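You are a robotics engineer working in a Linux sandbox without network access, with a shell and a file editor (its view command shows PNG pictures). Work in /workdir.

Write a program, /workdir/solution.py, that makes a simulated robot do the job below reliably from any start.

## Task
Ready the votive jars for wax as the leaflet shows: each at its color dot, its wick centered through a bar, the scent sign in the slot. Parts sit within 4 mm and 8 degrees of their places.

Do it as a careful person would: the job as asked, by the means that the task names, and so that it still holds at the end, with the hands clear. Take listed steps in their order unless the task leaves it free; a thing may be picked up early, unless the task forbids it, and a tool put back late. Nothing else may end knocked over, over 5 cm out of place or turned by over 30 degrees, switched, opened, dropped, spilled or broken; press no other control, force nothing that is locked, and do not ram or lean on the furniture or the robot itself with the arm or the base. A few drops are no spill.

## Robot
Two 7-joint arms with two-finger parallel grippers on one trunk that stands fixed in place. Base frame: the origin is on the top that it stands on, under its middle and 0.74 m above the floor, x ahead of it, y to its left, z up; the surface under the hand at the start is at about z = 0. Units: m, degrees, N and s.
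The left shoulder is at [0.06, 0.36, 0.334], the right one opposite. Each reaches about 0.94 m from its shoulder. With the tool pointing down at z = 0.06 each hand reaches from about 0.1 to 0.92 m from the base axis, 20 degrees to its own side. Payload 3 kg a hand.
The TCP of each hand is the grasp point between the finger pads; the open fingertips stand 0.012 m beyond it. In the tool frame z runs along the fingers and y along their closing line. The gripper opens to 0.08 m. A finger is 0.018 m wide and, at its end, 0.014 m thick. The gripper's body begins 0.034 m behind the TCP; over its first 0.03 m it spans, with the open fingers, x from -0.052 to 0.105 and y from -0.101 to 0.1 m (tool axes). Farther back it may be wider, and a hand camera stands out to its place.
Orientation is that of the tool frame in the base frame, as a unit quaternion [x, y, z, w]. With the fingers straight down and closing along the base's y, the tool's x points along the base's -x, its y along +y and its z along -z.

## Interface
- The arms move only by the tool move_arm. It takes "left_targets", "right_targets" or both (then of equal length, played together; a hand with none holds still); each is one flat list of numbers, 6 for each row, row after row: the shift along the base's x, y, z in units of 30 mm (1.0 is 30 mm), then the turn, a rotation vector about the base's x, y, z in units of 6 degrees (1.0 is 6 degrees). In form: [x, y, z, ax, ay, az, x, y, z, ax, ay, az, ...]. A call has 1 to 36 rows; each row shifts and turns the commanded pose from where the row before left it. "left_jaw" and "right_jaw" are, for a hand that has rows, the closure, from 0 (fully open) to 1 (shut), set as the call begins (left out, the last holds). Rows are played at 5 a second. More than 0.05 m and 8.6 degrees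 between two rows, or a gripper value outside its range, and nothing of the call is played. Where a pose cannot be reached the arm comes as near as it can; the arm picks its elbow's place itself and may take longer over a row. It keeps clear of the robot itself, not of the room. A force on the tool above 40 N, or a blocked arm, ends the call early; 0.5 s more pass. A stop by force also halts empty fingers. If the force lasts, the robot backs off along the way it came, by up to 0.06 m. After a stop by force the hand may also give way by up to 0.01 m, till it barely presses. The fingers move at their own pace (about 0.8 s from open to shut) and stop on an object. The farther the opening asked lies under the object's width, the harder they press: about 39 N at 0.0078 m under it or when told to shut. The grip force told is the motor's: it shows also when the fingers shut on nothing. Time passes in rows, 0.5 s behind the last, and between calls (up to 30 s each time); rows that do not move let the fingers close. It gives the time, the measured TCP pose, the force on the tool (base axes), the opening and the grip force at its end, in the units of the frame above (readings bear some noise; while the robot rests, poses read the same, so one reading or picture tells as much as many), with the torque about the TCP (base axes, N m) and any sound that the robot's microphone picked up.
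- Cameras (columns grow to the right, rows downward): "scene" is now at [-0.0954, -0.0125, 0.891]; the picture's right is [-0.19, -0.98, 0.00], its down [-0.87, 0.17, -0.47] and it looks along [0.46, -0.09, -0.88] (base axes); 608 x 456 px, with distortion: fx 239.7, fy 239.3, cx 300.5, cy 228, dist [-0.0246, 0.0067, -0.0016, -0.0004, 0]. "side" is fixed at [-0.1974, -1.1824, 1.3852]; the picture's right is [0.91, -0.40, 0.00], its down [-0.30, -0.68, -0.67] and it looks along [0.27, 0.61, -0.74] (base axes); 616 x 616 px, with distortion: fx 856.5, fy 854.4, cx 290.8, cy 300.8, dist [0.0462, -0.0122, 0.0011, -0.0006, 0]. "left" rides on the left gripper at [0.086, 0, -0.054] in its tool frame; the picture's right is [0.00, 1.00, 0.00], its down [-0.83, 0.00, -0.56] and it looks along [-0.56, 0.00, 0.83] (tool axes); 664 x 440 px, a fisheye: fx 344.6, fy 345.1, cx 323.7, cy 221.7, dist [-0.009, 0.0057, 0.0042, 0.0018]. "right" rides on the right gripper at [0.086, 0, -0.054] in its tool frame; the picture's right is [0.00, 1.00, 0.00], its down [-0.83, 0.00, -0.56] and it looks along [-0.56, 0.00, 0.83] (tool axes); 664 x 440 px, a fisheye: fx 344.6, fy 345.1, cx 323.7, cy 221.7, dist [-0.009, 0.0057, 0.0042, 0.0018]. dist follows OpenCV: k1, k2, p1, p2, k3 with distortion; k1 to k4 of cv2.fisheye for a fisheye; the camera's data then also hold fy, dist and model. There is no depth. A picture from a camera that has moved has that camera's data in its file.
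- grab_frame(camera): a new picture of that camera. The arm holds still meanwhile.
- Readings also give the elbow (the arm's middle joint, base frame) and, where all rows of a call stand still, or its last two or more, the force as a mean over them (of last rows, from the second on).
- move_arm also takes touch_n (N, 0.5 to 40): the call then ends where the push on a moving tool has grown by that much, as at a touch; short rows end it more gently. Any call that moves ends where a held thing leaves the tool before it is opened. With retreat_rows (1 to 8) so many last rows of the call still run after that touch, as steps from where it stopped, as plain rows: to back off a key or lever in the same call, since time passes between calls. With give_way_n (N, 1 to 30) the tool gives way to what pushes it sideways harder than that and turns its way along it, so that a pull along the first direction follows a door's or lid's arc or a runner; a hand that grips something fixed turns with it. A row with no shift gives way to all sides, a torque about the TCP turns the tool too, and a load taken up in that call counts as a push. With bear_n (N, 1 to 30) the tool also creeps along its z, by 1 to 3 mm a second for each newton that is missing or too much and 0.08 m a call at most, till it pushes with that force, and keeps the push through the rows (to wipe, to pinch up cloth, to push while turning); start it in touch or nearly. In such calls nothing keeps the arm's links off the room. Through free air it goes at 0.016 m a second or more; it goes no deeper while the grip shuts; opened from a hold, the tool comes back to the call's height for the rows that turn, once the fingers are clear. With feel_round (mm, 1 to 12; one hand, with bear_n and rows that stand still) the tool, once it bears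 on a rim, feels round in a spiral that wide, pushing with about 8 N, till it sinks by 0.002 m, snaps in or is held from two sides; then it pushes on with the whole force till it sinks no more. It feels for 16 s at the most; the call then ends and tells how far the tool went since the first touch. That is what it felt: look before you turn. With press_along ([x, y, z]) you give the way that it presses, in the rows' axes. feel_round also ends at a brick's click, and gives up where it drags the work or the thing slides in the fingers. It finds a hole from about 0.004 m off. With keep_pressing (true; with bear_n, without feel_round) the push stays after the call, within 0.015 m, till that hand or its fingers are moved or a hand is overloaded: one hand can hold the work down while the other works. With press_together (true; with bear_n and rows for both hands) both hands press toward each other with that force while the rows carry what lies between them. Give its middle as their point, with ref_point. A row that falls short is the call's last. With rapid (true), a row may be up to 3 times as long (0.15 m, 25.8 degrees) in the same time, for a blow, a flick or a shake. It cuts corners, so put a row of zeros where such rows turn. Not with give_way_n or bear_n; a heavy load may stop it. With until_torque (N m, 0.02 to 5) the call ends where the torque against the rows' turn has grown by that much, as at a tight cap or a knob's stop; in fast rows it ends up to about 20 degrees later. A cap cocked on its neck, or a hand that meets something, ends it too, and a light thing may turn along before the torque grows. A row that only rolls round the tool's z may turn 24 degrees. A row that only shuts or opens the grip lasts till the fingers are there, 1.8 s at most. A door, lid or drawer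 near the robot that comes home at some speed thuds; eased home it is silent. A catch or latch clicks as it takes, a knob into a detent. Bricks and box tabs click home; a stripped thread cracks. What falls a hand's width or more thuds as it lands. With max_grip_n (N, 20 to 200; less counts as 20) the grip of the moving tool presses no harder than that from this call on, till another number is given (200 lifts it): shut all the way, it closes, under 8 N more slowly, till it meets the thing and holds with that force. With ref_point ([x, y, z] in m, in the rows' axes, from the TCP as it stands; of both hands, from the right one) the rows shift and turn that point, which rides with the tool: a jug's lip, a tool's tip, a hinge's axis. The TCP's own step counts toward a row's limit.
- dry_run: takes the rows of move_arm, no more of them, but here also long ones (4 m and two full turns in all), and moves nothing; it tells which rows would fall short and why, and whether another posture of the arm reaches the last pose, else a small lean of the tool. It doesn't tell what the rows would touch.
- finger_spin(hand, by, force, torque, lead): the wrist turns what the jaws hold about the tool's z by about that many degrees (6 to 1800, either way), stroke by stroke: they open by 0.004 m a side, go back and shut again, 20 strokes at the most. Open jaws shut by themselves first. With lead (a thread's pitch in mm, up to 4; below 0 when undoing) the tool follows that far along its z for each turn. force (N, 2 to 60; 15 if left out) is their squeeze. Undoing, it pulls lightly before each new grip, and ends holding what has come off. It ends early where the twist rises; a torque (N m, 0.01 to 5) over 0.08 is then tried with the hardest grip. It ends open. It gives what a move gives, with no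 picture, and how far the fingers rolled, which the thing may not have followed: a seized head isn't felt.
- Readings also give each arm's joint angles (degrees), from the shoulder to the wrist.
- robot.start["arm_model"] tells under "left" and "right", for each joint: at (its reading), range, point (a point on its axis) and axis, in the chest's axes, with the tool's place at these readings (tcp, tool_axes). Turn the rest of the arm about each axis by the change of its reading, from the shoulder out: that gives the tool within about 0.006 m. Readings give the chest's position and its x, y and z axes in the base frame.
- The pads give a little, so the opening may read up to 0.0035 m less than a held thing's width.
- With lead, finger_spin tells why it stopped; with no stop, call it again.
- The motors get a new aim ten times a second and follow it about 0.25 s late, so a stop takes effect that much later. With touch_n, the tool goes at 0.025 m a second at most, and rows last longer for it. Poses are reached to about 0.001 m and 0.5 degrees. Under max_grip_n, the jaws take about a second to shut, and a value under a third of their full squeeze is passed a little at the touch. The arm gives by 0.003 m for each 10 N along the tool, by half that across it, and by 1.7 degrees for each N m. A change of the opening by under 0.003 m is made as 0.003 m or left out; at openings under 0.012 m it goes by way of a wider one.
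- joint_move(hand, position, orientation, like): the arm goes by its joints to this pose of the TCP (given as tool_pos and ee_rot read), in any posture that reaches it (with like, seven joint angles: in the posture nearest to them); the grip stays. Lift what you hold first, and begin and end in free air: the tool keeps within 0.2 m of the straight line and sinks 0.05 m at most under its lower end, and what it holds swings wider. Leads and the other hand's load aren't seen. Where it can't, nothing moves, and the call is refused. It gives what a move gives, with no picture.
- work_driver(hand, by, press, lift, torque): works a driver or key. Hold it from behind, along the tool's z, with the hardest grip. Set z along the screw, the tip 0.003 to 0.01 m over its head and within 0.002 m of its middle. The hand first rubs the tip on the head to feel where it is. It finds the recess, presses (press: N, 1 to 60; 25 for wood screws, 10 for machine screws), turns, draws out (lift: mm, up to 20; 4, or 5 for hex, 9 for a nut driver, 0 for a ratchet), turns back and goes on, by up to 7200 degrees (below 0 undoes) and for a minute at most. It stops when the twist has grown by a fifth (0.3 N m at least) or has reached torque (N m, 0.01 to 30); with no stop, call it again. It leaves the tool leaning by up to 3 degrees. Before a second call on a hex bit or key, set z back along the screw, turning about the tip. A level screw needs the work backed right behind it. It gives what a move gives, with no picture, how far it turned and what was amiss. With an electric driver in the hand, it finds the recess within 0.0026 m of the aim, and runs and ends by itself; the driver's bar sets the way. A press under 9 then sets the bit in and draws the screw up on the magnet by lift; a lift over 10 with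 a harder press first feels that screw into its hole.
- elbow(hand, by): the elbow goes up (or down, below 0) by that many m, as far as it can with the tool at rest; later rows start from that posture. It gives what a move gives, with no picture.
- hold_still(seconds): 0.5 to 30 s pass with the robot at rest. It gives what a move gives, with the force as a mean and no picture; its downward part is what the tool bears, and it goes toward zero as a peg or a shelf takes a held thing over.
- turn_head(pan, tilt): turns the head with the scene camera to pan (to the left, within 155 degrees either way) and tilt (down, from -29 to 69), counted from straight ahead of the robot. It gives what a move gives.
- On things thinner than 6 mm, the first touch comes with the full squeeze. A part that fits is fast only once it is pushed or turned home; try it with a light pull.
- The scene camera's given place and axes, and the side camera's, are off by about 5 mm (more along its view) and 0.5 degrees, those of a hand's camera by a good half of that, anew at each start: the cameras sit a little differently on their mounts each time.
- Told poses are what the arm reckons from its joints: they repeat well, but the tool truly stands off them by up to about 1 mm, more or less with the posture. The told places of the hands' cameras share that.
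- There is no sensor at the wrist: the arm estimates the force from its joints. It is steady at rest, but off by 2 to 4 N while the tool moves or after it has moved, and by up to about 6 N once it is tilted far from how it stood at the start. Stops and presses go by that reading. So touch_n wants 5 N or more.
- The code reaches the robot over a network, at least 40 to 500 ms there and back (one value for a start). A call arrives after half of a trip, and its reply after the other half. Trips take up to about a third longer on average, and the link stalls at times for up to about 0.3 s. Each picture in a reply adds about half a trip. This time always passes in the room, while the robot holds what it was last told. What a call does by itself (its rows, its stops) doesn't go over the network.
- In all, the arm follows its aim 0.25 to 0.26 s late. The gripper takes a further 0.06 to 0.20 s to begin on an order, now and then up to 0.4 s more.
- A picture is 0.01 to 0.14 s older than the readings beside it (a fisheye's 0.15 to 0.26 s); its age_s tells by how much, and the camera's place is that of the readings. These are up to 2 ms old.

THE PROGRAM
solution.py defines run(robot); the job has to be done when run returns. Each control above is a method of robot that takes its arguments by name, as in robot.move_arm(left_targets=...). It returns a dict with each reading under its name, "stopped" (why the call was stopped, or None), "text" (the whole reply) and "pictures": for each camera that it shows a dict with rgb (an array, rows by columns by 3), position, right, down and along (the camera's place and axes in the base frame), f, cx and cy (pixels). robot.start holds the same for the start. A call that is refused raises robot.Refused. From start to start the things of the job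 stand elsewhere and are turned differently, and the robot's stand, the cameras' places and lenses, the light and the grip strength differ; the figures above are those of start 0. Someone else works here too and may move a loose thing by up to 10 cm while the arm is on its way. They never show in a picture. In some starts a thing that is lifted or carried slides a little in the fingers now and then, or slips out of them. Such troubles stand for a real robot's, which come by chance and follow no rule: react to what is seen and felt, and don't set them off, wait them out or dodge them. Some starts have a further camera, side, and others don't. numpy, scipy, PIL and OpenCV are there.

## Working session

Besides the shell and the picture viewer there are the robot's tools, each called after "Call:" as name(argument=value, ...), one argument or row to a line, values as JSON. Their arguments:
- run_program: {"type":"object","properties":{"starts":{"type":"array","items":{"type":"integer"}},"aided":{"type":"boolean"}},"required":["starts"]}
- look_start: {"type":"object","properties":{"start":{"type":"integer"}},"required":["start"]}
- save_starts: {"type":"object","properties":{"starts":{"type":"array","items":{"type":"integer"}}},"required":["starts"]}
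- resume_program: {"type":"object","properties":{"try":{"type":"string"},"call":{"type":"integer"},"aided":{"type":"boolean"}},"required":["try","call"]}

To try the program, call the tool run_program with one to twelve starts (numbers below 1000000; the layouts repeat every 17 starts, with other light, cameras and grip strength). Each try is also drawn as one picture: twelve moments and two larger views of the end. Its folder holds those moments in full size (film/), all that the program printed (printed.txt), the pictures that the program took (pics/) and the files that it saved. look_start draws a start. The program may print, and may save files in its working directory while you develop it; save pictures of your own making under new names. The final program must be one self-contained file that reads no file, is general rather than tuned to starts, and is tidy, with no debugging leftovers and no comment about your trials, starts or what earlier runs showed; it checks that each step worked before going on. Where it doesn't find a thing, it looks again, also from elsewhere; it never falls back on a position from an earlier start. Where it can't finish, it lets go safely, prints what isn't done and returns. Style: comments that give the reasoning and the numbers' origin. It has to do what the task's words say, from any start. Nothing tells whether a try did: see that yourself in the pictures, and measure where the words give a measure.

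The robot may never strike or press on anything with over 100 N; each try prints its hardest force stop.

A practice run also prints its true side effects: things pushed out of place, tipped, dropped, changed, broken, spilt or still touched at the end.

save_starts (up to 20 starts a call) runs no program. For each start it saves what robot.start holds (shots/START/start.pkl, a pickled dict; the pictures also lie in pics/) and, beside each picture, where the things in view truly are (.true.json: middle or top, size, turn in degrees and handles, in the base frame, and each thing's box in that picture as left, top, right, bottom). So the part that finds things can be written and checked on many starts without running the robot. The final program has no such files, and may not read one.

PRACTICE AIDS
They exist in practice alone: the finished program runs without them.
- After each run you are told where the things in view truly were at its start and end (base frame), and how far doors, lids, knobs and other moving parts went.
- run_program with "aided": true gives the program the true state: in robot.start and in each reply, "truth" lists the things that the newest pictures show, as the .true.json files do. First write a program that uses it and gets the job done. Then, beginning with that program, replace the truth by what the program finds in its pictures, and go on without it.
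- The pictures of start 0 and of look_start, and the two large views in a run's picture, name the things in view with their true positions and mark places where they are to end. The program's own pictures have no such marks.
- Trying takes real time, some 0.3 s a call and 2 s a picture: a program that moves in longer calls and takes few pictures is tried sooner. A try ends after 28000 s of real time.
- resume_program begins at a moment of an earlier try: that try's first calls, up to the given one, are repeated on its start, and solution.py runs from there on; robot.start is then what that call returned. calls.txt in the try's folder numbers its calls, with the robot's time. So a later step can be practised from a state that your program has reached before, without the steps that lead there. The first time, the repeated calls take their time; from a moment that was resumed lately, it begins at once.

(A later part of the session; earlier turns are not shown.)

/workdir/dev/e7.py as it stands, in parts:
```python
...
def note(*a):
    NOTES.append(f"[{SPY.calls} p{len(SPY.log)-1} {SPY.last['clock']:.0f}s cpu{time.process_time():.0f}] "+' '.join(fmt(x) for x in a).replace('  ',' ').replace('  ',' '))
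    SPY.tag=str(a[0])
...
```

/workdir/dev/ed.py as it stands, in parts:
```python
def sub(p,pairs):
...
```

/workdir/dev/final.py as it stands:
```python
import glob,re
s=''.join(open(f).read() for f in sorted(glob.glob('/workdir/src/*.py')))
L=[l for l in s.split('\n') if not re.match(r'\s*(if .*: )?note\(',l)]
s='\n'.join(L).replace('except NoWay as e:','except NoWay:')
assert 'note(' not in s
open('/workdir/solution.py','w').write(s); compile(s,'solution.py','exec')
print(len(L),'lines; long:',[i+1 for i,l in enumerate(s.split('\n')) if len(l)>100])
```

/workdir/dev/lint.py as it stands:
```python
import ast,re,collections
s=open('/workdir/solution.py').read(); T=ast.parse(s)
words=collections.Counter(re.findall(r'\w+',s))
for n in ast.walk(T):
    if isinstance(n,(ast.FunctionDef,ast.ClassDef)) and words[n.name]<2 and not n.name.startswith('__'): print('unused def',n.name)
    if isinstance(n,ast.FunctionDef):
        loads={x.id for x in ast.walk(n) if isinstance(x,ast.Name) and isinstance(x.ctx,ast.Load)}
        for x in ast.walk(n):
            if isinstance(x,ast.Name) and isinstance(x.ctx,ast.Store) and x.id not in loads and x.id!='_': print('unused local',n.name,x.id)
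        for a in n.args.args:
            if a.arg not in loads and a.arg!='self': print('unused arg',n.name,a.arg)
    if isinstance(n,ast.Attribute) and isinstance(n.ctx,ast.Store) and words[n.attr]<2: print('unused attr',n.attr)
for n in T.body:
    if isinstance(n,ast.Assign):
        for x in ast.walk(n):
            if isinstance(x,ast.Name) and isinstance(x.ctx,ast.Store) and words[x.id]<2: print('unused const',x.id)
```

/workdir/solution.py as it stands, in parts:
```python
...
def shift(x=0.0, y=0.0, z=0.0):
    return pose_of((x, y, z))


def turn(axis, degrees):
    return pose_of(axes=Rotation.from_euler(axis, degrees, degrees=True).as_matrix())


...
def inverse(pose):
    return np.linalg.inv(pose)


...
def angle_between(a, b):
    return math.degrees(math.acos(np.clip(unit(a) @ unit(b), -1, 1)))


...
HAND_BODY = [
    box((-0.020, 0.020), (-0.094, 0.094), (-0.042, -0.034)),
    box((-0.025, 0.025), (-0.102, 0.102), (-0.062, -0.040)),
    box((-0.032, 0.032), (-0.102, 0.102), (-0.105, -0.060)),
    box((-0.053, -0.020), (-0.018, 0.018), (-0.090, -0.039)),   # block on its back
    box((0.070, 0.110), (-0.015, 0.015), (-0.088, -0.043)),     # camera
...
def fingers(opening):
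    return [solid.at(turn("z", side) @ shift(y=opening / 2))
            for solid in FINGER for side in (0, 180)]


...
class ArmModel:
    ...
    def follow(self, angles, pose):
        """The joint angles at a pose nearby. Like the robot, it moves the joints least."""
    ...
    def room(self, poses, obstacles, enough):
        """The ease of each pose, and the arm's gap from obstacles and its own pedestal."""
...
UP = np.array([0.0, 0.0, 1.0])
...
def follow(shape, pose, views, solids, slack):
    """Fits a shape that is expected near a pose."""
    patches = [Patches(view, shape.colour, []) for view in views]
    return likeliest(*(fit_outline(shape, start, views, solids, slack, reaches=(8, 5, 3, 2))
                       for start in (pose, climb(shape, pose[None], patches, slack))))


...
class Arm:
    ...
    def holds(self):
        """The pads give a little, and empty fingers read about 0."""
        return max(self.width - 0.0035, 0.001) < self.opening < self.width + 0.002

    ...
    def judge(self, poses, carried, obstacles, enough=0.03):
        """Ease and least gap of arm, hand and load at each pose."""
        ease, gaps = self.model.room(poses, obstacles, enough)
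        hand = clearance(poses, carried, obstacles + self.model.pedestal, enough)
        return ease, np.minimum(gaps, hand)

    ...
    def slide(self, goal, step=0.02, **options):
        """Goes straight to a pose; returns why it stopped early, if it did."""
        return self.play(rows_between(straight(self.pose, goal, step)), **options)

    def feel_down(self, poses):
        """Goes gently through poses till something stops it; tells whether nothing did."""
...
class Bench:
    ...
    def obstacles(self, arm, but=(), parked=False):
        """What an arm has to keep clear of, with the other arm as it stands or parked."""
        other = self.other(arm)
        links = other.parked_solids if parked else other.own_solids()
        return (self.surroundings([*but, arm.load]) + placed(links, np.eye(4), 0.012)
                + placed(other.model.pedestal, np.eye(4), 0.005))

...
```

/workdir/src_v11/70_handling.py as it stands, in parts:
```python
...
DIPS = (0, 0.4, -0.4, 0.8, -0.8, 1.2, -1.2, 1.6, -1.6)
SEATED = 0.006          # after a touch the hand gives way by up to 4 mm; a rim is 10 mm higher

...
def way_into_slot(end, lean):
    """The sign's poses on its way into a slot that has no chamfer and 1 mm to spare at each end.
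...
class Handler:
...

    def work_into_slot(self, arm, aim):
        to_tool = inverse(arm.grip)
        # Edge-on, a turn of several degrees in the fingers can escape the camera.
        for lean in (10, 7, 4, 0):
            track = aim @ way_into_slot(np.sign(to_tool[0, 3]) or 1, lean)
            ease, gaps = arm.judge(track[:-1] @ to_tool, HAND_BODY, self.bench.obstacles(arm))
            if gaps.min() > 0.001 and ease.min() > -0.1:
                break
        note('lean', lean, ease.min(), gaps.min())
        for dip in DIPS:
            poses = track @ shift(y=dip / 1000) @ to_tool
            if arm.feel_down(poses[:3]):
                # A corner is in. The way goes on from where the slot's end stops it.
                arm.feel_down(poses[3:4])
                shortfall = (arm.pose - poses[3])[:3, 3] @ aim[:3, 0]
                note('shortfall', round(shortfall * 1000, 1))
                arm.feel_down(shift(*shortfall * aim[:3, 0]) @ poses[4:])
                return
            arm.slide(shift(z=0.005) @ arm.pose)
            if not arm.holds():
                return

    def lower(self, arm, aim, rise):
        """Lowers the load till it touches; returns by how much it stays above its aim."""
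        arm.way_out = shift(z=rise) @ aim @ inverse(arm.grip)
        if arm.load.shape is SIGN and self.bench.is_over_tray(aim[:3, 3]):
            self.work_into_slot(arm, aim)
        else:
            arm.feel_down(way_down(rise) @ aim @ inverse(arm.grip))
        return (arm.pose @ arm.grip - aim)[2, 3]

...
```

Call:
run_program(
  starts=[0,5],
  aided=true,
)

```text
start 0: the program ran to its end; ended at 457 s after 377 calls; force stops 0; side effects: scent sign is still touched; picture: runs/056_start0/film.png
truly, at the start (base frame, m): amber votive jar middle [0.437, 0.102, 0.031], turned -127.0 degrees; tabbed wick middle [0.215, -0.281, 0.045], turned -99.0 degrees; wick bar middle [0.391, -0.345, 0.007], turned -16.0 degrees; green votive jar middle [0.487, 0.253, 0.031], turned -95.0 degrees; tabbed wick middle [0.319, -0.404, 0.045], turned -128.0 degrees; wick bar middle [0.471, -0.432, 0.007], turned -48.0 degrees; blue votive jar middle [0.238, 0.131, 0.031], turned -57.0 degrees; tabbed wick middle [0.195, -0.4, 0.006], turned -110.0 degrees; wick bar middle [0.438, -0.507, 0.007], turned 6.0 degrees; scent sign middle [0.548, -0.323, 0.038], turned -95.0 degrees; leaflet middle [0.64, 0.004, 0.133], turned -87.0 degrees; sign block middle [0.548, -0.323, 0.013], turned -95.0 degrees; scent oil tin middle [0.699, -0.62, 0.055], turned 0.0 degrees
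truly, at the end (base frame, m): amber votive jar middle [0.437, 0.102, 0.031], turned -127.0 degrees; tabbed wick middle [0.215, -0.281, 0.045], turned -99.0 degrees; wick bar middle [0.391, -0.345, 0.007], turned -16.0 degrees; green votive jar middle [0.487, 0.253, 0.031], turned -95.0 degrees; tabbed wick middle [0.319, -0.404, 0.045], turned -128.0 degrees; wick bar middle [0.471, -0.432, 0.007], turned -48.0 degrees; blue votive jar middle [0.238, 0.131, 0.031], turned -57.0 degrees; tabbed wick middle [0.195, -0.4, 0.006], turned -110.0 degrees; wick bar middle [0.438, -0.507, 0.007], turned 6.0 degrees; scent sign middle [0.407, -0.116, 0.06], turned -90.0 degrees; leaflet middle [0.64, 0.004, 0.133], turned -87.0 degrees; sign block middle [0.548, -0.323, 0.013], turned -95.0 degrees
theta 5 calls 38 tries 1 [([0.408, -0.121, 0.04], 0)]
theta 8 TROUBLE the sign stops 21 mm above its place

start 5: the program ran to its end; ended at 650 s after 586 calls; force stops 0; side effects: scent sign is still touched; picture: runs/056_start5/film.png
truly, at the start (base frame, m): amber votive jar middle [0.295, 0.233, 0.031], turned 83.0 degrees; tabbed wick middle [0.186, -0.185, 0.045], turned -123.0 degrees; wick bar middle [0.373, -0.229, 0.007], turned -19.0 degrees; green votive jar middle [0.428, 0.224, 0.031], turned 39.0 degrees; tabbed wick middle [0.248, -0.253, 0.045], turned -62.0 degrees; wick bar middle [0.336, -0.282, 0.007], turned -1.0 degrees; blue votive jar middle [0.105, 0.237, 0.031], turned -134.0 degrees; tabbed wick middle [0.123, -0.241, 0.045], turned -63.0 degrees; wick bar middle [0.345, -0.382, 0.007], turned -170.0 degrees; scent sign middle [0.45, -0.324, 0.038], turned -81.0 degrees; scent oil tin middle [0.699, -0.52, 0.055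], turned 0.0 degrees; leaflet middle [0.591, -0.086, 0.133], turned -91.0 degrees; sign block middle [0.45, -0.324, 0.013], turned -81.0 degrees
truly, at the end (base frame, m): amber votive jar middle [0.295, 0.233, 0.031], turned 83.0 degrees; tabbed wick middle [0.186, -0.185, 0.045], turned -123.0 degrees; wick bar middle [0.373, -0.229, 0.007], turned -19.0 degrees; green votive jar middle [0.428, 0.224, 0.031], turned 39.0 degrees; tabbed wick middle [0.248, -0.253, 0.045], turned -62.0 degrees; wick bar middle [0.336, -0.282, 0.007], turned -1.0 degrees; blue votive jar middle [0.105, 0.237, 0.031], turned -134.0 degrees; tabbed wick middle [0.123, -0.241, 0.045], turned -63.0 degrees; wick bar middle [0.345, -0.382, 0.007], turned -170.0 degrees; scent sign middle [0.41, -0.013, 0.058], turned 90.0 degrees; leaflet middle [0.591, -0.086, 0.133], turned -91.0 degrees; sign block middle [0.45, -0.324, 0.013], turned -81.0 degrees
theta 5 calls 70 tries 2 [([0.407, -0.019, 0.04], 0)]
theta 8 calls 179 tries 6 [([0.408, -0.021, 0.04], 0)]
theta 11 TROUBLE the sign stops 23 mm above its place
```

```bash
cd /workdir/dev; python3 - <<'EOF'
from ed import sub
sub('70_handling.py',[
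("""SEATED = 0.006 ""","""# Edge-on, the camera can miss it when the sign turns in the fingers. Its weight takes the free
# end down, and the dips forgive 5 degrees, so they are repeated as if it sagged by this much.
SAGS = (0, 5, 10)
SEATED = 0.006 """),
(("    def work_into_slot(self, arm, aim):","    def lower(self, arm, aim, rise):"),
'''    def dip_into_slot(self, arm, track):
        """Dips the sign along a track till a corner goes in, and then lets the rest follow."""
        to_tool, along = inverse(arm.grip), track[-1][:3, 0]
        for dip in DIPS:
            poses = track @ shift(y=dip / 1000) @ to_tool
            if arm.feel_down(poses[:3]):
                # The way goes on from where the slot's end stops the corner.
                arm.feel_down(poses[3:4])
                shortfall = (arm.pose - poses[3])[:3, 3] @ along
                note('shortfall', round(shortfall * 1000, 1))
                arm.feel_down(shift(*shortfall * along) @ poses[4:])
                return True
            arm.slide(shift(z=0.005) @ arm.pose)
            if not arm.holds():
                break
        return False

    def work_into_slot(self, arm, aim):
        """Tries the sign at the slot, leaning as far as the hand has room."""
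        seen, pivot = arm.grip, shift(*inverse(arm.grip)[:3, 3])
        end = np.sign(pivot[0, 3]) or 1

        def has_room(track):
            ease, gaps = arm.judge(track[:-1] @ inverse(arm.grip), HAND_BODY,
                                   self.bench.obstacles(arm))
            return gaps.min() > 0 and ease.min() > -0.1

        for sag in SAGS:
            arm.grip = seen @ pivot @ turn("y", -end * sag) @ inverse(pivot)
            tracks = (aim @ way_into_slot(end, lean) for lean in (10, 7, 4, 0))
            track = next(filter(has_room, tracks), None)
            note('lean', None if track is None else round(angle_between(track[0][:3, 2], UP)), 'sag', sag)
            if track is not None and arm.holds() and self.dip_into_slot(arm, track):
                return
        arm.grip = seen

''')])
EOF
sed -n '/def work_into_slot/,/def put/p' ../src/70_handling.py | tail -22; cd ..;  cat src/*.py dev/spy.py dev/e7.py dev/e13.py > solution.py; python3 -c "import solution"
```

```text
                                   self.bench.obstacles(arm))
            return gaps.min() > 0 and ease.min() > -0.1

        for sag in SAGS:
            arm.grip = seen @ pivot @ turn("y", -end * sag) @ inverse(pivot)
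            tracks = (aim @ way_into_slot(end, lean) for lean in (10, 7, 4, 0))
            track = next(filter(has_room, tracks), None)
            note('lean', None if track is None else round(angle_between(track[0][:3, 2], UP)), 'sag', sag)
            if track is not None and arm.holds() and self.dip_into_slot(arm, track):
                return
        arm.grip = seen

    def lower(self, arm, aim, rise):
        """Lowers the load till it touches; returns by how much it stays above its aim."""
        arm.way_out = shift(z=rise) @ aim @ inverse(arm.grip)
        if arm.load.shape is SIGN and self.bench.is_over_tray(aim[:3, 3]):
            self.work_into_slot(arm, aim)
        else:
            arm.feel_down(way_down(rise) @ aim @ inverse(arm.grip))
        return (arm.pose @ arm.grip - aim)[2, 3]

    def put(self, arm, goal):
```

Call:
run_program(
  starts=[0,5],
  aided=true,
)

```text
start 0: the program ran to its end; ended at 404 s after 323 calls; force stops 0; side effects: none; picture: runs/057_start0/film.png
truly, at the start (base frame, m): amber votive jar middle [0.437, 0.102, 0.031], turned -127.0 degrees; tabbed wick middle [0.215, -0.281, 0.045], turned -99.0 degrees; wick bar middle [0.391, -0.345, 0.007], turned -16.0 degrees; green votive jar middle [0.487, 0.253, 0.031], turned -95.0 degrees; tabbed wick middle [0.319, -0.404, 0.045], turned -128.0 degrees; wick bar middle [0.471, -0.432, 0.007], turned -48.0 degrees; blue votive jar middle [0.238, 0.131, 0.031], turned -57.0 degrees; tabbed wick middle [0.195, -0.4, 0.006], turned -110.0 degrees; wick bar middle [0.438, -0.507, 0.007], turned 6.0 degrees; scent sign middle [0.548, -0.323, 0.038], turned -95.0 degrees; leaflet middle [0.64, 0.004, 0.133], turned -87.0 degrees; sign block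 middle [0.548, -0.323, 0.013], turned -95.0 degrees; scent oil tin middle [0.699, -0.62, 0.055], turned 0.0 degrees
truly, at the end (base frame, m): amber votive jar middle [0.437, 0.102, 0.031], turned -127.0 degrees; tabbed wick middle [0.215, -0.281, 0.045], turned -99.0 degrees; wick bar middle [0.391, -0.345, 0.007], turned -16.0 degrees; green votive jar middle [0.487, 0.253, 0.031], turned -95.0 degrees; tabbed wick middle [0.319, -0.404, 0.045], turned -128.0 degrees; wick bar middle [0.471, -0.432, 0.007], turned -48.0 degrees; blue votive jar middle [0.238, 0.131, 0.031], turned -57.0 degrees; tabbed wick middle [0.195, -0.4, 0.006], turned -110.0 degrees; wick bar middle [0.438, -0.507, 0.007], turned 6.0 degrees; scent sign middle [0.408, -0.119, 0.04], turned -90.0 degrees; leaflet middle [0.64, 0.004, 0.133], turned -87.0 degrees; sign block middle [0.548, -0.323, 0.013], turned -95.0 degrees
theta 5 calls 52 tries 2 [([0.408, -0.119, 0.04], 0)]
theta 8 calls 64 tries 4 [([0.408, -0.121, 0.04], 0)]
theta 11 calls 64 tries 6 [([0.408, -0.121, 0.04], 0)]
theta 14 calls 63 tries 8 [([0.408, -0.119, 0.04], 1)]

start 5: the program ran to its end; ended at 411 s after 357 calls; force stops 0; side effects: none; picture: runs/057_start5/film.png
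truly, at the start (base frame, m): amber votive jar middle [0.295, 0.233, 0.031], turned 83.0 degrees; tabbed wick middle [0.186, -0.185, 0.045], turned -123.0 degrees; wick bar middle [0.373, -0.229, 0.007], turned -19.0 degrees; green votive jar middle [0.428, 0.224, 0.031], turned 39.0 degrees; tabbed wick middle [0.248, -0.253, 0.045], turned -62.0 degrees; wick bar middle [0.336, -0.282, 0.007], turned -1.0 degrees; blue votive jar middle [0.105, 0.237, 0.031], turned -134.0 degrees; tabbed wick middle [0.123, -0.241, 0.045], turned -63.0 degrees; wick bar middle [0.345, -0.382, 0.007], turned -170.0 degrees; scent sign middle [0.45, -0.324, 0.038], turned -81.0 degrees; scent oil tin middle [0.699, -0.52, 0.055], turned 0.0 degrees; leaflet middle [0.591, -0.086, 0.133], turned -91.0 degrees; sign block middle [0.45, -0.324, 0.013], turned -81.0 degrees
truly, at the end (base frame, m): amber votive jar middle [0.295, 0.233, 0.031], turned 83.0 degrees; tabbed wick middle [0.186, -0.185, 0.045], turned -123.0 degrees; wick bar middle [0.373, -0.229, 0.007], turned -19.0 degrees; green votive jar middle [0.428, 0.224, 0.031], turned 39.0 degrees; tabbed wick middle [0.248, -0.253, 0.045], turned -62.0 degrees; wick bar middle [0.336, -0.282, 0.007], turned -1.0 degrees; blue votive jar middle [0.105, 0.237, 0.031], turned -134.0 degrees; tabbed wick middle [0.123, -0.241, 0.045], turned -63.0 degrees; wick bar middle [0.345, -0.382, 0.007], turned -170.0 degrees; scent sign middle [0.407, -0.019, 0.04], turned -90.0 degrees; leaflet middle [0.591, -0.086, 0.133], turned -91.0 degrees; sign block middle [0.449, -0.324, 0.013], turned -80.0 degrees
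theta 5 calls 29 tries 1 [([0.407, -0.019, 0.04], 0)]
theta 8 calls 64 tries 3 [([0.408, -0.021, 0.04], 0)]
theta 11 calls 108 tries 6 [([0.408, -0.02, 0.04], 0)]
theta 14 calls 79 tries 8 [([0.407, -0.019, 0.04], 0)]
```

```bash
cd /workdir && cp -r src src_v12 2>/dev/null; cd dev && python3 final.py && python3 lint.py; wc -l /workdir/solution.py; ls /workdir
```

```text
2566 lines; long: []
unused def run
2565 /workdir/solution.py
dev
pics
runs
shots
solution.py
src
src_v1
src_v10
src_v11
src_v12
src_v2
src_v3
src_v4
src_v5
src_v6
src_v7
src_v8
src_v9
start0
v
```

```bash
cd /workdir && sed -n 1,520p solution.py
```

```text
"""Readies three votive jars for wax: jars, wicks, bars and the scent sign, in the leaflet's order.

The hands' cameras survey the table and are trued up on the tray. Each part is found by its colour
and located by fitting its outline to edges. One move at a time is then planned against solids
that stand for the robot and the room. A part is looked at before it is gripped, in the fingers,
and after it is put down; what has been moved or has fallen is sought anew and the plan is redone.
"""

import collections
import contextlib
import copy
import functools
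import itertools
import math

import cv2
import numpy as np
from scipy.sparse.csgraph import dijkstra
from scipy.spatial.transform import Rotation


# ----------------------------------------------------------------------------
# Poses and solids. A pose is a 4 x 4 matrix; lengths are in m, angles in degrees.
# ----------------------------------------------------------------------------

def pose_of(position=(0, 0, 0), axes=np.eye(3)):
    pose = np.eye(4)
    pose[:3, :3], pose[:3, 3] = axes, position
    return pose


def shift(x=0.0, y=0.0, z=0.0):
    return pose_of((x, y, z))


def turn(axis, degrees):
    return pose_of(axes=Rotation.from_euler(axis, degrees, degrees=True).as_matrix())


def nudge(step):
    """The pose for a shift (first three numbers) and a rotation vector in radians."""
    return pose_of(step[:3], cv2.Rodrigues(np.array(step[3:6], float))[0])


def inverse(pose):
    return np.linalg.inv(pose)


def apply(pose, points):
    """Points through one pose, or through each of a stack of poses."""
    points = np.asarray(points, float)
    if pose.ndim == 2:
        return points @ pose[:3, :3].T + pose[:3, 3]
    return points @ pose[:, :3, :3].transpose(0, 2, 1) + pose[:, None, :3, 3]


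def norm(vectors):
    return np.sqrt(np.einsum("...i,...i", vectors, vectors))


def unit(vectors):
    return vectors / (norm(vectors)[..., None] + 1e-12)


def wrap(degrees, period=360):
    return (degrees + period / 2) % period - period / 2


def heading(vector):
    return math.degrees(math.atan2(vector[1], vector[0]))


def angle_between(a, b):
    return math.degrees(math.acos(np.clip(unit(a) @ unit(b), -1, 1)))


def apart(a, b):
    """Distance and angle between two poses."""
    cosine = (np.trace(a[:3, :3].T @ b[:3, :3]) - 1) / 2
    return norm(a[:3, 3] - b[:3, 3]), math.degrees(math.acos(np.clip(cosine, -1, 1)))


def ring(count):
    """Unit vectors round the z axis."""
    angles = np.arange(count) * 2 * np.pi / count
    return np.stack([np.cos(angles), np.sin(angles), 0 * angles], 1)


class Solid:
    """A box, or with is_round a cylinder along z, grown all round by pad."""

    def __init__(self, pose, half, is_round=False, pad=0.0, samples=None):
        self.pose, self.half = pose, np.array(half, float)
        self.is_round, self.pad = is_round, pad
        self.radius = norm(self.half[1:] if is_round else self.half) + pad
        self.samples = self._edge_samples() if samples is None else samples

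    def _edge_samples(self):
        # Convex bodies first meet with an edge or a corner, so edge points stand
        # for the whole. Walls and table need none: the hand's own edges meet them.
        if self.half.max() > 0.5:
            return np.zeros((0, 3))
        ticks = [np.linspace(-h, h, 1 + math.ceil(2 * h / 0.008)) for h in self.half]
        if self.is_round:
            rim = ring(max(1, round(2 * np.pi * self.half[0] / 0.008))) * self.half
            return np.vstack([rim + (0, 0, z) for z in (-self.half[2], self.half[2])]
                             + [[(0, 0, z) for z in ticks[2]]])
        grid = np.stack(np.meshgrid(*ticks), -1).reshape(-1, 3)
        return grid[(np.abs(grid) >= self.half - 1e-9).sum(1) >= 2]

    def at(self, pose, pad=0.0):
        return Solid(pose @ self.pose, self.half, self.is_round, self.pad + pad, self.samples)

    def local_distance(self, points):
        x, y, z = np.moveaxis(points, -1, 0)
        if self.is_round:
            overs = [np.sqrt(x * x + y * y) - self.half[0], np.abs(z) - self.half[2]]
        else:
            overs = [np.abs(along) - half for along, half in zip((x, y, z), self.half)]
        outside = np.sqrt(sum(np.maximum(over, 0) ** 2 for over in overs))
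        return outside + np.minimum(functools.reduce(np.maximum, overs), 0) - self.pad

    def distance(self, points):
        """Signed distance of points from the surface."""
        return self.local_distance((points - self.pose[:3, 3]) @ self.pose[:3, :3])

    def blocks(self, eye, points):
        """Whether the solid lies on the line from the eye to each point."""
        start = (eye - self.pose[:3, 3]) @ self.pose[:3, :3]
        rays = (points - eye) @ self.pose[:3, :3] + 1e-12
        half = np.maximum(self.half + self.pad, 0)
        crossings = np.stack([(-half - start) / rays, (half - start) / rays])
        enter, leave = crossings.min(0).max(1), crossings.max(0).min(1)
        if self.is_round:
            square = (rays[:, :2] ** 2).sum(1)
            nearest = -rays[:, :2] @ start[:2] / square
            chord = nearest ** 2 - (start[:2] @ start[:2] - half[0] ** 2) / square
            root = np.sqrt(np.maximum(chord, 0))
            enter, leave = np.maximum(enter, nearest - root), np.minimum(leave, nearest + root)
        return np.maximum(enter, 0) < np.minimum(leave, 1)


def box(xs, ys, zs):
    low, high = np.sort([xs, ys, zs], axis=1).T
    return Solid(shift(*(low + high) / 2), (high - low) / 2)


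def cylinder(radius, zs):
    return Solid(shift(z=sum(zs) / 2), (radius, radius, abs(zs[1] - zs[0]) / 2), True)


def capsule(start, end, radius):
    start, end = np.array(start, float), np.array(end, float)
    along = unit(end - start)
    across = unit(np.cross(along, np.eye(3)[np.argmin(np.abs(along))]))
    axes = np.stack([across, np.cross(along, across), along], 1)
    return Solid(pose_of((start + end) / 2, axes), (0, 0, norm(end - start) / 2), True, radius)


def placed(solids, pose, pad=0.0):
    return [solid.at(pose, pad) for solid in solids]


def hidden_from(eye, points, solids):
    result = np.zeros(len(points), bool)
    centres = np.reshape([solid.pose[:3, 3] for solid in solids], (-1, 3)) - eye
    aside = norm(centres) ** 2 - (unit(points - eye) @ centres.T).max(0, initial=0) ** 2
    for solid, square in zip(solids, aside):
        if square < (solid.radius + abs(solid.pad)) ** 2:
            result |= solid.blocks(eye, points)
    return result


def clearance(poses, carried, obstacles, enough):
    """For each pose, the gap (told up to enough) between carried solids and obstacles."""
    gaps = np.full(len(poses), enough)
    extent = max(norm(solid.pose[:3, 3]) + solid.radius for solid in carried) + enough
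    obstacles = [each for each in obstacles if (each.distance(poses[:, :3, 3]) < extent).any()]
    for solid in carried:
        frames = poses @ solid.pose
        for obstacle in obstacles:
            near = np.flatnonzero(obstacle.distance(frames[:, :3, 3]) - solid.radius < gaps)
            near = near[gaps[near] > -0.01]
            if not len(near):
                continue
            relative = inverse(obstacle.pose) @ frames[near]
            gap = obstacle.local_distance(apply(relative, solid.samples)).min(1) - solid.pad
            if len(obstacle.samples):
                theirs = (obstacle.samples - relative[:, None, :3, 3]) @ relative[:, :3, :3]
                gap = np.minimum(gap, solid.local_distance(theirs).min(1) - obstacle.pad)
            gaps[near] = np.minimum(gaps[near], gap)
    return gaps


# ----------------------------------------------------------------------------
# The robot's shape and reach
# ----------------------------------------------------------------------------

HANDS = ("left", "right")
FULL_OPENING = 0.08
FINGERTIP = 0.012                       # beyond the TCP
TOOL_DOWN = np.diag([-1.0, 1.0, -1.0])  # fingers down, closing along the base's y
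# The hand camera's nominal mount: it looks 34 degrees off the fingers' direction.
CAMERA_MOUNT = shift(0.086, 0, -0.054) @ turn("y", -34.2) @ turn("z", 90)

# Outlines within the given envelope of the gripper, as one hand's camera shows the other.
HAND_BODY = [
    box((-0.020, 0.020), (-0.094, 0.094), (-0.042, -0.034)),
    box((-0.025, 0.025), (-0.102, 0.102), (-0.062, -0.040)),
    box((-0.032, 0.032), (-0.102, 0.102), (-0.105, -0.060)),
    box((-0.053, -0.020), (-0.018, 0.018), (-0.090, -0.039)),   # block on its back
    box((0.070, 0.110), (-0.015, 0.015), (-0.088, -0.043)),     # camera
    box((0.030, 0.080), (-0.010, 0.010), (-0.100, -0.062)),     # camera bracket
    capsule((0, 0, -0.135), (0, 0, -0.252), 0.052),             # last link
]
FINGER = [box((-0.009, 0.009), (0, 0.014), (-0.006, FINGERTIP)),
          box((-0.010, 0.010), (0.002, 0.020), (-0.016, -0.006)),
          box((-0.0105, 0.0105), (0.006, 0.027), (-0.034, -0.016))]
# The head's post: its foot, the plate on that, and the pole that leans back.
HEAD_POST = [cylinder(0.05, (0, 0.09)), box((-0.10, 0.08), (-0.028, 0.028), (0.085, 0.115)),
             capsule((-0.01, 0, 0.1), (-0.165, 0, 0.85), 0.028)]


def fingers(opening):
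    return [solid.at(turn("z", side) @ shift(y=opening / 2))
            for solid in FINGER for side in (0, 180)]


def share_in_view(points, opening):
    """The share of these points (tool frame) that the hand's camera sees past the fingers."""
    local = apply(inverse(CAMERA_MOUNT), points)
    # The picture reaches 36 degrees above and below the camera's axis.
    inside = np.abs(local[:, 1]) < 0.72 * local[:, 2]
    screens = placed(fingers(opening), np.eye(4), 0.002)
    return np.mean(inside & ~hidden_from(CAMERA_MOUNT[:3, 3], points, screens))


def tool_poses(states):
    """Poses from rows of (x, y, z, yaw, pitch, roll).

    All angles zero is fingers down with the camera toward the robot. Pitch turns
    about the closing line; above zero it lifts the camera over the fingertips.
    """
    states = np.atleast_2d(states)
    poses = np.tile(np.eye(4), (len(states), 1, 1))
    angles = states[:, 3:] * (1, 1, -1)
    poses[:, :3, :3] = Rotation.from_euler("ZYX", angles, degrees=True).as_matrix() @ TOOL_DOWN
    poses[:, :3, 3] = states[:, :3]
    return poses


def states_of(poses):
    poses = poses.reshape(-1, 4, 4)
    angles = Rotation.from_matrix(poses[:, :3, :3] @ TOOL_DOWN).as_euler("ZYX", degrees=True)
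    return np.hstack([poses[:, :3, 3], angles * (1, 1, -1)])


class ArmModel:
    """Where an arm's links are: as its joints read, or for a planned pose of the tool."""

    # From the joints' places in arm_model: shoulder to elbow, elbow to wrist, and
    # the last joint's offset from the wrist, beside and along the tool.
    UPPER, FORE, BESIDE, ALONG = 0.3266, 0.3928, 0.088, 0.207
    # The elbow's range leaves 0.213 to 0.719 m between shoulder and wrist.
    SPAN = (0.232, 0.695)

    def __init__(self, model, chest):
        self.model, self.chest = model, np.array(chest)
        self.shoulder = self.chest + model["point"][1]
        self.tool = pose_of(model["tcp"],
                            Rotation.from_matrix(np.array(model["tool_axes"]).T).as_matrix())
        # The last joint's range, as a turn of the tool against the arm's plane.
        sense = -np.array(model["axis"][6]) @ np.array(model["tool_axes"][2])
        low, high = np.sort(np.sign(sense) * np.array(model["range"][6]))
        self.twist_range = max(low + 12, -170), min(high - 12, 170)
        foot = shift(*self.shoulder[:2])
        self.pedestal = placed([cylinder(0.074, (0, 0.06)), cylinder(0.062, (0.06, 0.30)),
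                                box((-0.155, 0.01), (-0.095, 0.095), (0, 0.10))], foot)
        # The shoulder turns with the arm; its x points the way that the arm reaches.
        self.shoulder_solids = [capsule((0, -0.065, 0), (0, 0.065, 0), 0.066),
                                capsule((0, -0.035, -0.07), (0, 0.035, -0.07), 0.062)]

    def chain(self, angles):
        """At these joint readings: the tool's pose, a point on each joint's axis, and the axes."""
        pose, points, axes = shift(*self.chest), [], []
        for angle, at, point, axis in zip(angles, self.model["at"], self.model["point"],
                                          self.model["axis"]):
            points.append(apply(pose, point))
            axes.append(pose[:3, :3] @ axis)
            spin = nudge(np.r_[0, 0, 0, np.radians(angle - at) * np.array(axis)])
            pose = pose @ shift(*point) @ spin @ shift(*-np.array(point))
        return pose @ self.tool, np.array(points), np.array(axes)

    def jacobian(self, angles):
        tool, points, axes = self.chain(angles)
        return np.hstack([np.cross(axes, tool[:3, 3] - points), axes]).T

    def follow(self, angles, pose):
        """The joint angles at a pose nearby. Like the robot, it moves the joints least."""
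        for _ in range(2):
            tool = self.chain(angles)[0]
            miss = np.r_[(pose - tool)[:3, 3],
                         Rotation.from_matrix(pose[:3, :3] @ tool[:3, :3].T).as_rotvec()]
            angles = angles + np.degrees(np.linalg.pinv(self.jacobian(angles), 0.005) @ miss)
        return angles

    def winding(self, angles):
        """How far the arm has crept from the elbow-up posture; 1 is as much as plans allow for.

        That is the elbow 0.07 m aside, or the upper arm rolled half way to flipping over.
        """
        _, points, _ = self.chain(angles)
        aside = np.cross(unit((points[4] - points[1]) * (1, 1, 0)), points[3] - points[1])[2]
        return max(abs(aside) / 0.07, abs(angles[2]) / 45)

    def unwound(self, angles):
        """The least wound posture for the same pose of the tool, within 16 degrees a joint."""
        pose, idle = self.chain(angles)[0], np.linalg.svd(self.jacobian(angles))[2][-1]
        return min((self.follow(angles + step * idle / np.abs(idle).max(), pose)
                    for step in range(-16, 17, 4)), key=self.winding)

    def links(self, angles):
        """Solids round the links from shoulder to wrist at these joint readings."""
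        _, points, axes = self.chain(angles)
        solids = [capsule(points[i] - 0.065 * axes[i], points[i] + 0.065 * axes[i], 0.064)
                  for i in (1, 3, 5)]
        return solids + [capsule(points[1], points[2], 0.068), capsule(points[2], points[3], 0.068),
                         capsule(points[3], points[5], 0.075),
                         capsule(points[1] - (0, 0, 0.07), points[1], 0.09)]

    def posture(self, poses):
        """The elbow-up posture that the arm is kept in, for each of a stack of tool poses."""
        along = poses[:, :3, 2]
        joint = poses[:, :3, 3] - self.ALONG * along - self.shoulder
        fore = unit(joint * (1, 1, 0)) + (0, 0, -0.6)
        for _ in range(12):
            # The wrist's offset lies in the plane of the forearm and the tool.
            beside = unit(fore - along * (fore * along).sum(1, keepdims=True))
            wrist = joint - self.BESIDE * beside
            span = norm(wrist)
            outward = unit(wrist * (1, 1, 0))
            cosine = (self.UPPER ** 2 + span ** 2 - self.FORE ** 2) / (2 * self.UPPER * span)
            rise = np.arcsin(wrist[:, 2] / span) + np.arccos(np.clip(cosine, -1, 1))
            elbow = self.UPPER * (outward * np.cos(rise)[:, None]
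                                  + np.outer(np.sin(rise), (0, 0, 1)))
            # The forearm's own axis passes 12 degrees above the line from the elbow.
            slope = np.arctan2((wrist - elbow)[:, 2], ((wrist - elbow) * outward).sum(1)) - 0.212
            fore = outward * np.cos(slope)[:, None] + np.outer(np.sin(slope), (0, 0, 1))
        sideways = np.cross((0, 0, 1), outward)
        hinge = np.cross(beside, along)
        bend = np.degrees(np.arccos(np.clip((fore * along).sum(1), -1, 1)))
        roll = np.degrees(np.arccos(np.clip((hinge * sideways).sum(1), -1, 1)))
        twist = np.degrees(np.arctan2((beside * poses[:, :3, 1]).sum(1) * -1,
                                      (beside * poses[:, :3, 0]).sum(1) * -1))
        # Ease: 0 at a limit, 1 well inside all of them. A straight wrist is singular.
        ease = np.minimum.reduce([
            (span - self.SPAN[0]) / 0.05, (self.SPAN[1] - span) / 0.05, (bend - 18) / 15,
            (135 - bend) / 20, (115 - roll) / 35, (norm(wrist[:, :2]) - 0.12) / 0.06,
            (twist - self.twist_range[0]) / 25, (self.twist_range[1] - twist) / 25])
        balls = [(wrist + side * hinge, 0.056) for side in (-0.06, 0, 0.06)]
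        balls += [(wrist + (elbow - wrist) * share, 0.07) for share in (0.25, 0.5, 0.75)]
        balls += [(elbow + side * sideways, 0.066) for side in (-0.065, 0.065)]
        return dict(ease=np.minimum(ease, 1), outward=outward, sideways=sideways,
                    centres=np.stack([c for c, _ in balls], 1) + self.shoulder,
                    radii=np.array([r for _, r in balls]))

    def room(self, poses, obstacles, enough):
        """The ease of each pose, and the arm's gap from obstacles and its own pedestal."""
        posture = self.posture(poses)
        gaps = np.full(len(poses), enough)
        for obstacle in obstacles + self.pedestal:
            gaps = np.minimum(gaps, (obstacle.distance(posture["centres"])
                                     - posture["radii"]).min(1))
        frames = np.tile(shift(*self.shoulder), (len(poses), 1, 1))
        frames[:, :3, 0], frames[:, :3, 1] = posture["outward"], posture["sideways"]
        own = clearance(inverse(frames) @ poses, HAND_BODY, self.shoulder_solids, enough)
        return posture["ease"], np.minimum(gaps, own)


# ----------------------------------------------------------------------------
# The things' shapes, measured from close pictures. Each has its origin under its middle.
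# ----------------------------------------------------------------------------

COLOURS = ("amber", "green", "blue")
TRAY_TOP, RECESS_FLOOR, RECESS_SPACING = 0.022, 0.010, 0.100
DOT_X, SLOT_X, SLOT_FLOOR = -0.0413, 0.0583, 0.010     # from the recesses, away from the robot
JAR_RADIUS, JAR_HEIGHT, JAR_FLOOR = 0.027, 0.062, 0.008
WICK_HEIGHT, WICK_RADIUS, TAB_RADIUS = 0.090, 0.0016, 0.010
BAR_LENGTH, BAR_WIDTH, BAR_HEIGHT, BAR_NOTCH = 0.084, 0.018, 0.014, 0.004
SIGN_LENGTH, SIGN_THICKNESS, SIGN_HEIGHT, SIGN_IN_BLOCK = 0.080, 0.005, 0.060, 0.008
SIGN_FACING = turn("z", -90)                            # as it stands in the slot
UP = np.array([0.0, 0.0, 1.0])

# An outline is a stack of edge points, each with these six rows. An edge shows where just
# one of its two faces looks at the camera. The thing's colour is expected at INSET inside it.
POINT, TANGENT, FACE, OTHER_FACE, OUTWARD, INSET = range(6)


def rectangle(xs, ys):
    return np.array([(xs[i], ys[j], 0) for i, j in ((0, 0), (1, 0), (1, 1), (0, 1))], float)


def border(corners, spacing):
    """Points along a counterclockwise polygon, with its direction and outward normal."""
    for start, end in zip(corners, np.roll(corners, -1, 0)):
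        count, along = math.ceil(norm(end - start) / spacing), unit(end - start)
        for share in (np.arange(count) + 0.5) / count:
            yield start + share * (end - start), along, np.cross(along, UP)


def prism(corners, zs, spacing, inset):
    edges = [(point + z * UP, along, side, cap, side + cap, inset * UP)
             for point, along, side in border(corners, spacing)
             for z, cap in zip(zs, (-UP, UP))]
    sides = np.cross(unit(np.roll(corners, -1, 0) - corners), UP)
    count = int((zs[1] - zs[0]) / spacing)
    edges += [(corner + (zs[0] + (zs[1] - zs[0]) * (i + 0.5) / count) * UP, UP, before, after,
               before + after, inset * UP)
              for corner, before, after in zip(corners, np.roll(sides, 1, 0), sides)
              for i in range(count)]
    return np.array(edges)


def mark(corners, z, spacing, inset):
    """The border of a hole or a print in a face that looks up."""
    return np.array([(point + z * UP, along, UP, 0 * UP, -side, inset * UP)
                     for point, along, side in border(corners, spacing)])


def moved(outline, pose):
    result = outline.copy()
    result[:, :INSET] = outline[:, :INSET] @ pose[:3, :3].T
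    result[:, POINT] += pose[:3, 3]
    return result


# A way of lying on the table: the pose, the turn after which it looks the same (0: any),
# how many regrips it is from the usual way, and a point that then shows the thing's colour.
Rest = collections.namedtuple("Rest", "pose period steps spot", defaults=[0, None])
# A way of holding: the tool's pose in the thing's frame, the width held, and a cost.
Grip = collections.namedtuple("Grip", "pose width cost")
PAD = np.array([(x, 0, z) for x in np.linspace(-0.008, 0.008, 17)
                for z in np.linspace(-0.005, 0.011, 17)])


class Shape:
    """What room a kind of thing takes, what it looks like, and how it lies and is held.

    It is sought at patches of spot_colour that are at most spot_size across. Turned about
    its z by any multiple of symmetry (degrees), it is the same thing.
    """

    def __init__(self, name, colour, solids, outline, rests=(), spot_size=0.0, symmetry=360,
                 spot_colour=None):
        self.name, self.colour, self.solids = name, colour, solids
        self.outline = np.concatenate(outline)
        self.middle = solids[0].pose[:3, 3]
        self.rests = [rest._replace(spot=apply(rest.pose, rest.spot or self.middle))
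                      for rest in rests]
        self.spot_size, self.spot_colour = spot_size, spot_colour or colour
        self.is_round = symmetry < 90
        self.spins = np.array([turn("z", angle) for angle in range(0, 360, symmetry)])
        self.spin_costs = np.zeros(len(self.spins))
        self.grips = []

    def add_grips(self, frame, width, cost, backs, step=15):
        """Grips that close along the frame's y, coming from all round it.

        The TCP stays back from the frame's origin by one of backs. A grip costs the more, the
        less the pads cover, the more it leans from the upright, and the less the camera sees.
        """
        grips = []
        for angle, back in itertools.product(range(step - 180, 181, step), backs):
            pose = frame @ turn("y", angle) @ pose_of(axes=TOOL_DOWN) @ shift(z=-back)
            pad = apply(pose, PAD)
            cover = np.mean(np.min([solid.distance(pad) for solid in self.solids], 0) < 0)
            if cover and clearance(pose[None], HAND_BODY, self.solids, 0.01)[0] > 0.004:
                shown = share_in_view(apply(inverse(pose), self.outline[::4, POINT]), width)
                grips.append((pose, cover, cost + (min(abs(angle), 90) / 60) ** 2
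                              + 3 * max(0, 0.5 - shown)))
        most = max(cover for _, cover, _ in grips)
        self.grips += [Grip(pose, width, price + 0.6 * (1 - cover / most))
                       for pose, cover, price in grips if cover > 0.22 * most]

    def nearest(self, pose, reference):
        """Of the poses that are the same thing, the one turned least from the reference."""
        relative = pose[:3, :3].T @ reference[:3, :3]
        angle = heading((relative[0, 0] + relative[1, 1], relative[1, 0] - relative[0, 1]))
        step = 360 / len(self.spins)
        return pose @ turn("z", angle if self.is_round else step * round(angle / step))

    def error(self, pose, goal):
        """Distance of the middle and angle between two poses of it."""
        return (norm(apply(pose, self.middle) - apply(goal, self.middle)),
                apart(pose, self.nearest(goal, pose))[1])

    def rest_of(self, pose):
        """The way of lying that is nearest to a pose, told by how its axes stand to the upright."""
        def unlikeness(rest):
            sides = 0 if self.is_round else norm(np.abs(pose[2, :2]) - np.abs(rest.pose[2, :2]))
            return sides + abs(pose[2, 2] - rest.pose[2, 2]) + rest.steps * 1e-3

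        return min(self.rests, key=unlikeness)


def jar_shape(colour):
    # The glass looks grey toward its outline, so its colour is sought well inside.
    # Its rim is a lighter ring, whose two borders are edges without a change of colour.
    outline = [prism(ring(36) * JAR_RADIUS, (0, JAR_HEIGHT), 0.008, 0.008),
               mark(ring(36) * JAR_RADIUS, JAR_HEIGHT, 1, 0),
               mark(ring(36) * 0.024, JAR_HEIGHT, 1, 0)]
    rests = [Rest(np.eye(4), 0), Rest(shift(z=JAR_RADIUS) @ turn("y", 90), 360, 1),
             Rest(shift(z=JAR_HEIGHT) @ turn("y", 180), 0, 2)]
    jar = Shape(f"{colour} jar", colour, [cylinder(JAR_RADIUS, (0, JAR_HEIGHT))], outline,
                rests, 0.075, 15)
    jar.add_grips(shift(z=JAR_HEIGHT - 0.012), 2 * JAR_RADIUS, 0, [0])
    jar.add_grips(shift(z=0.012), 2 * JAR_RADIUS, 0.5, [0])
    return jar
```

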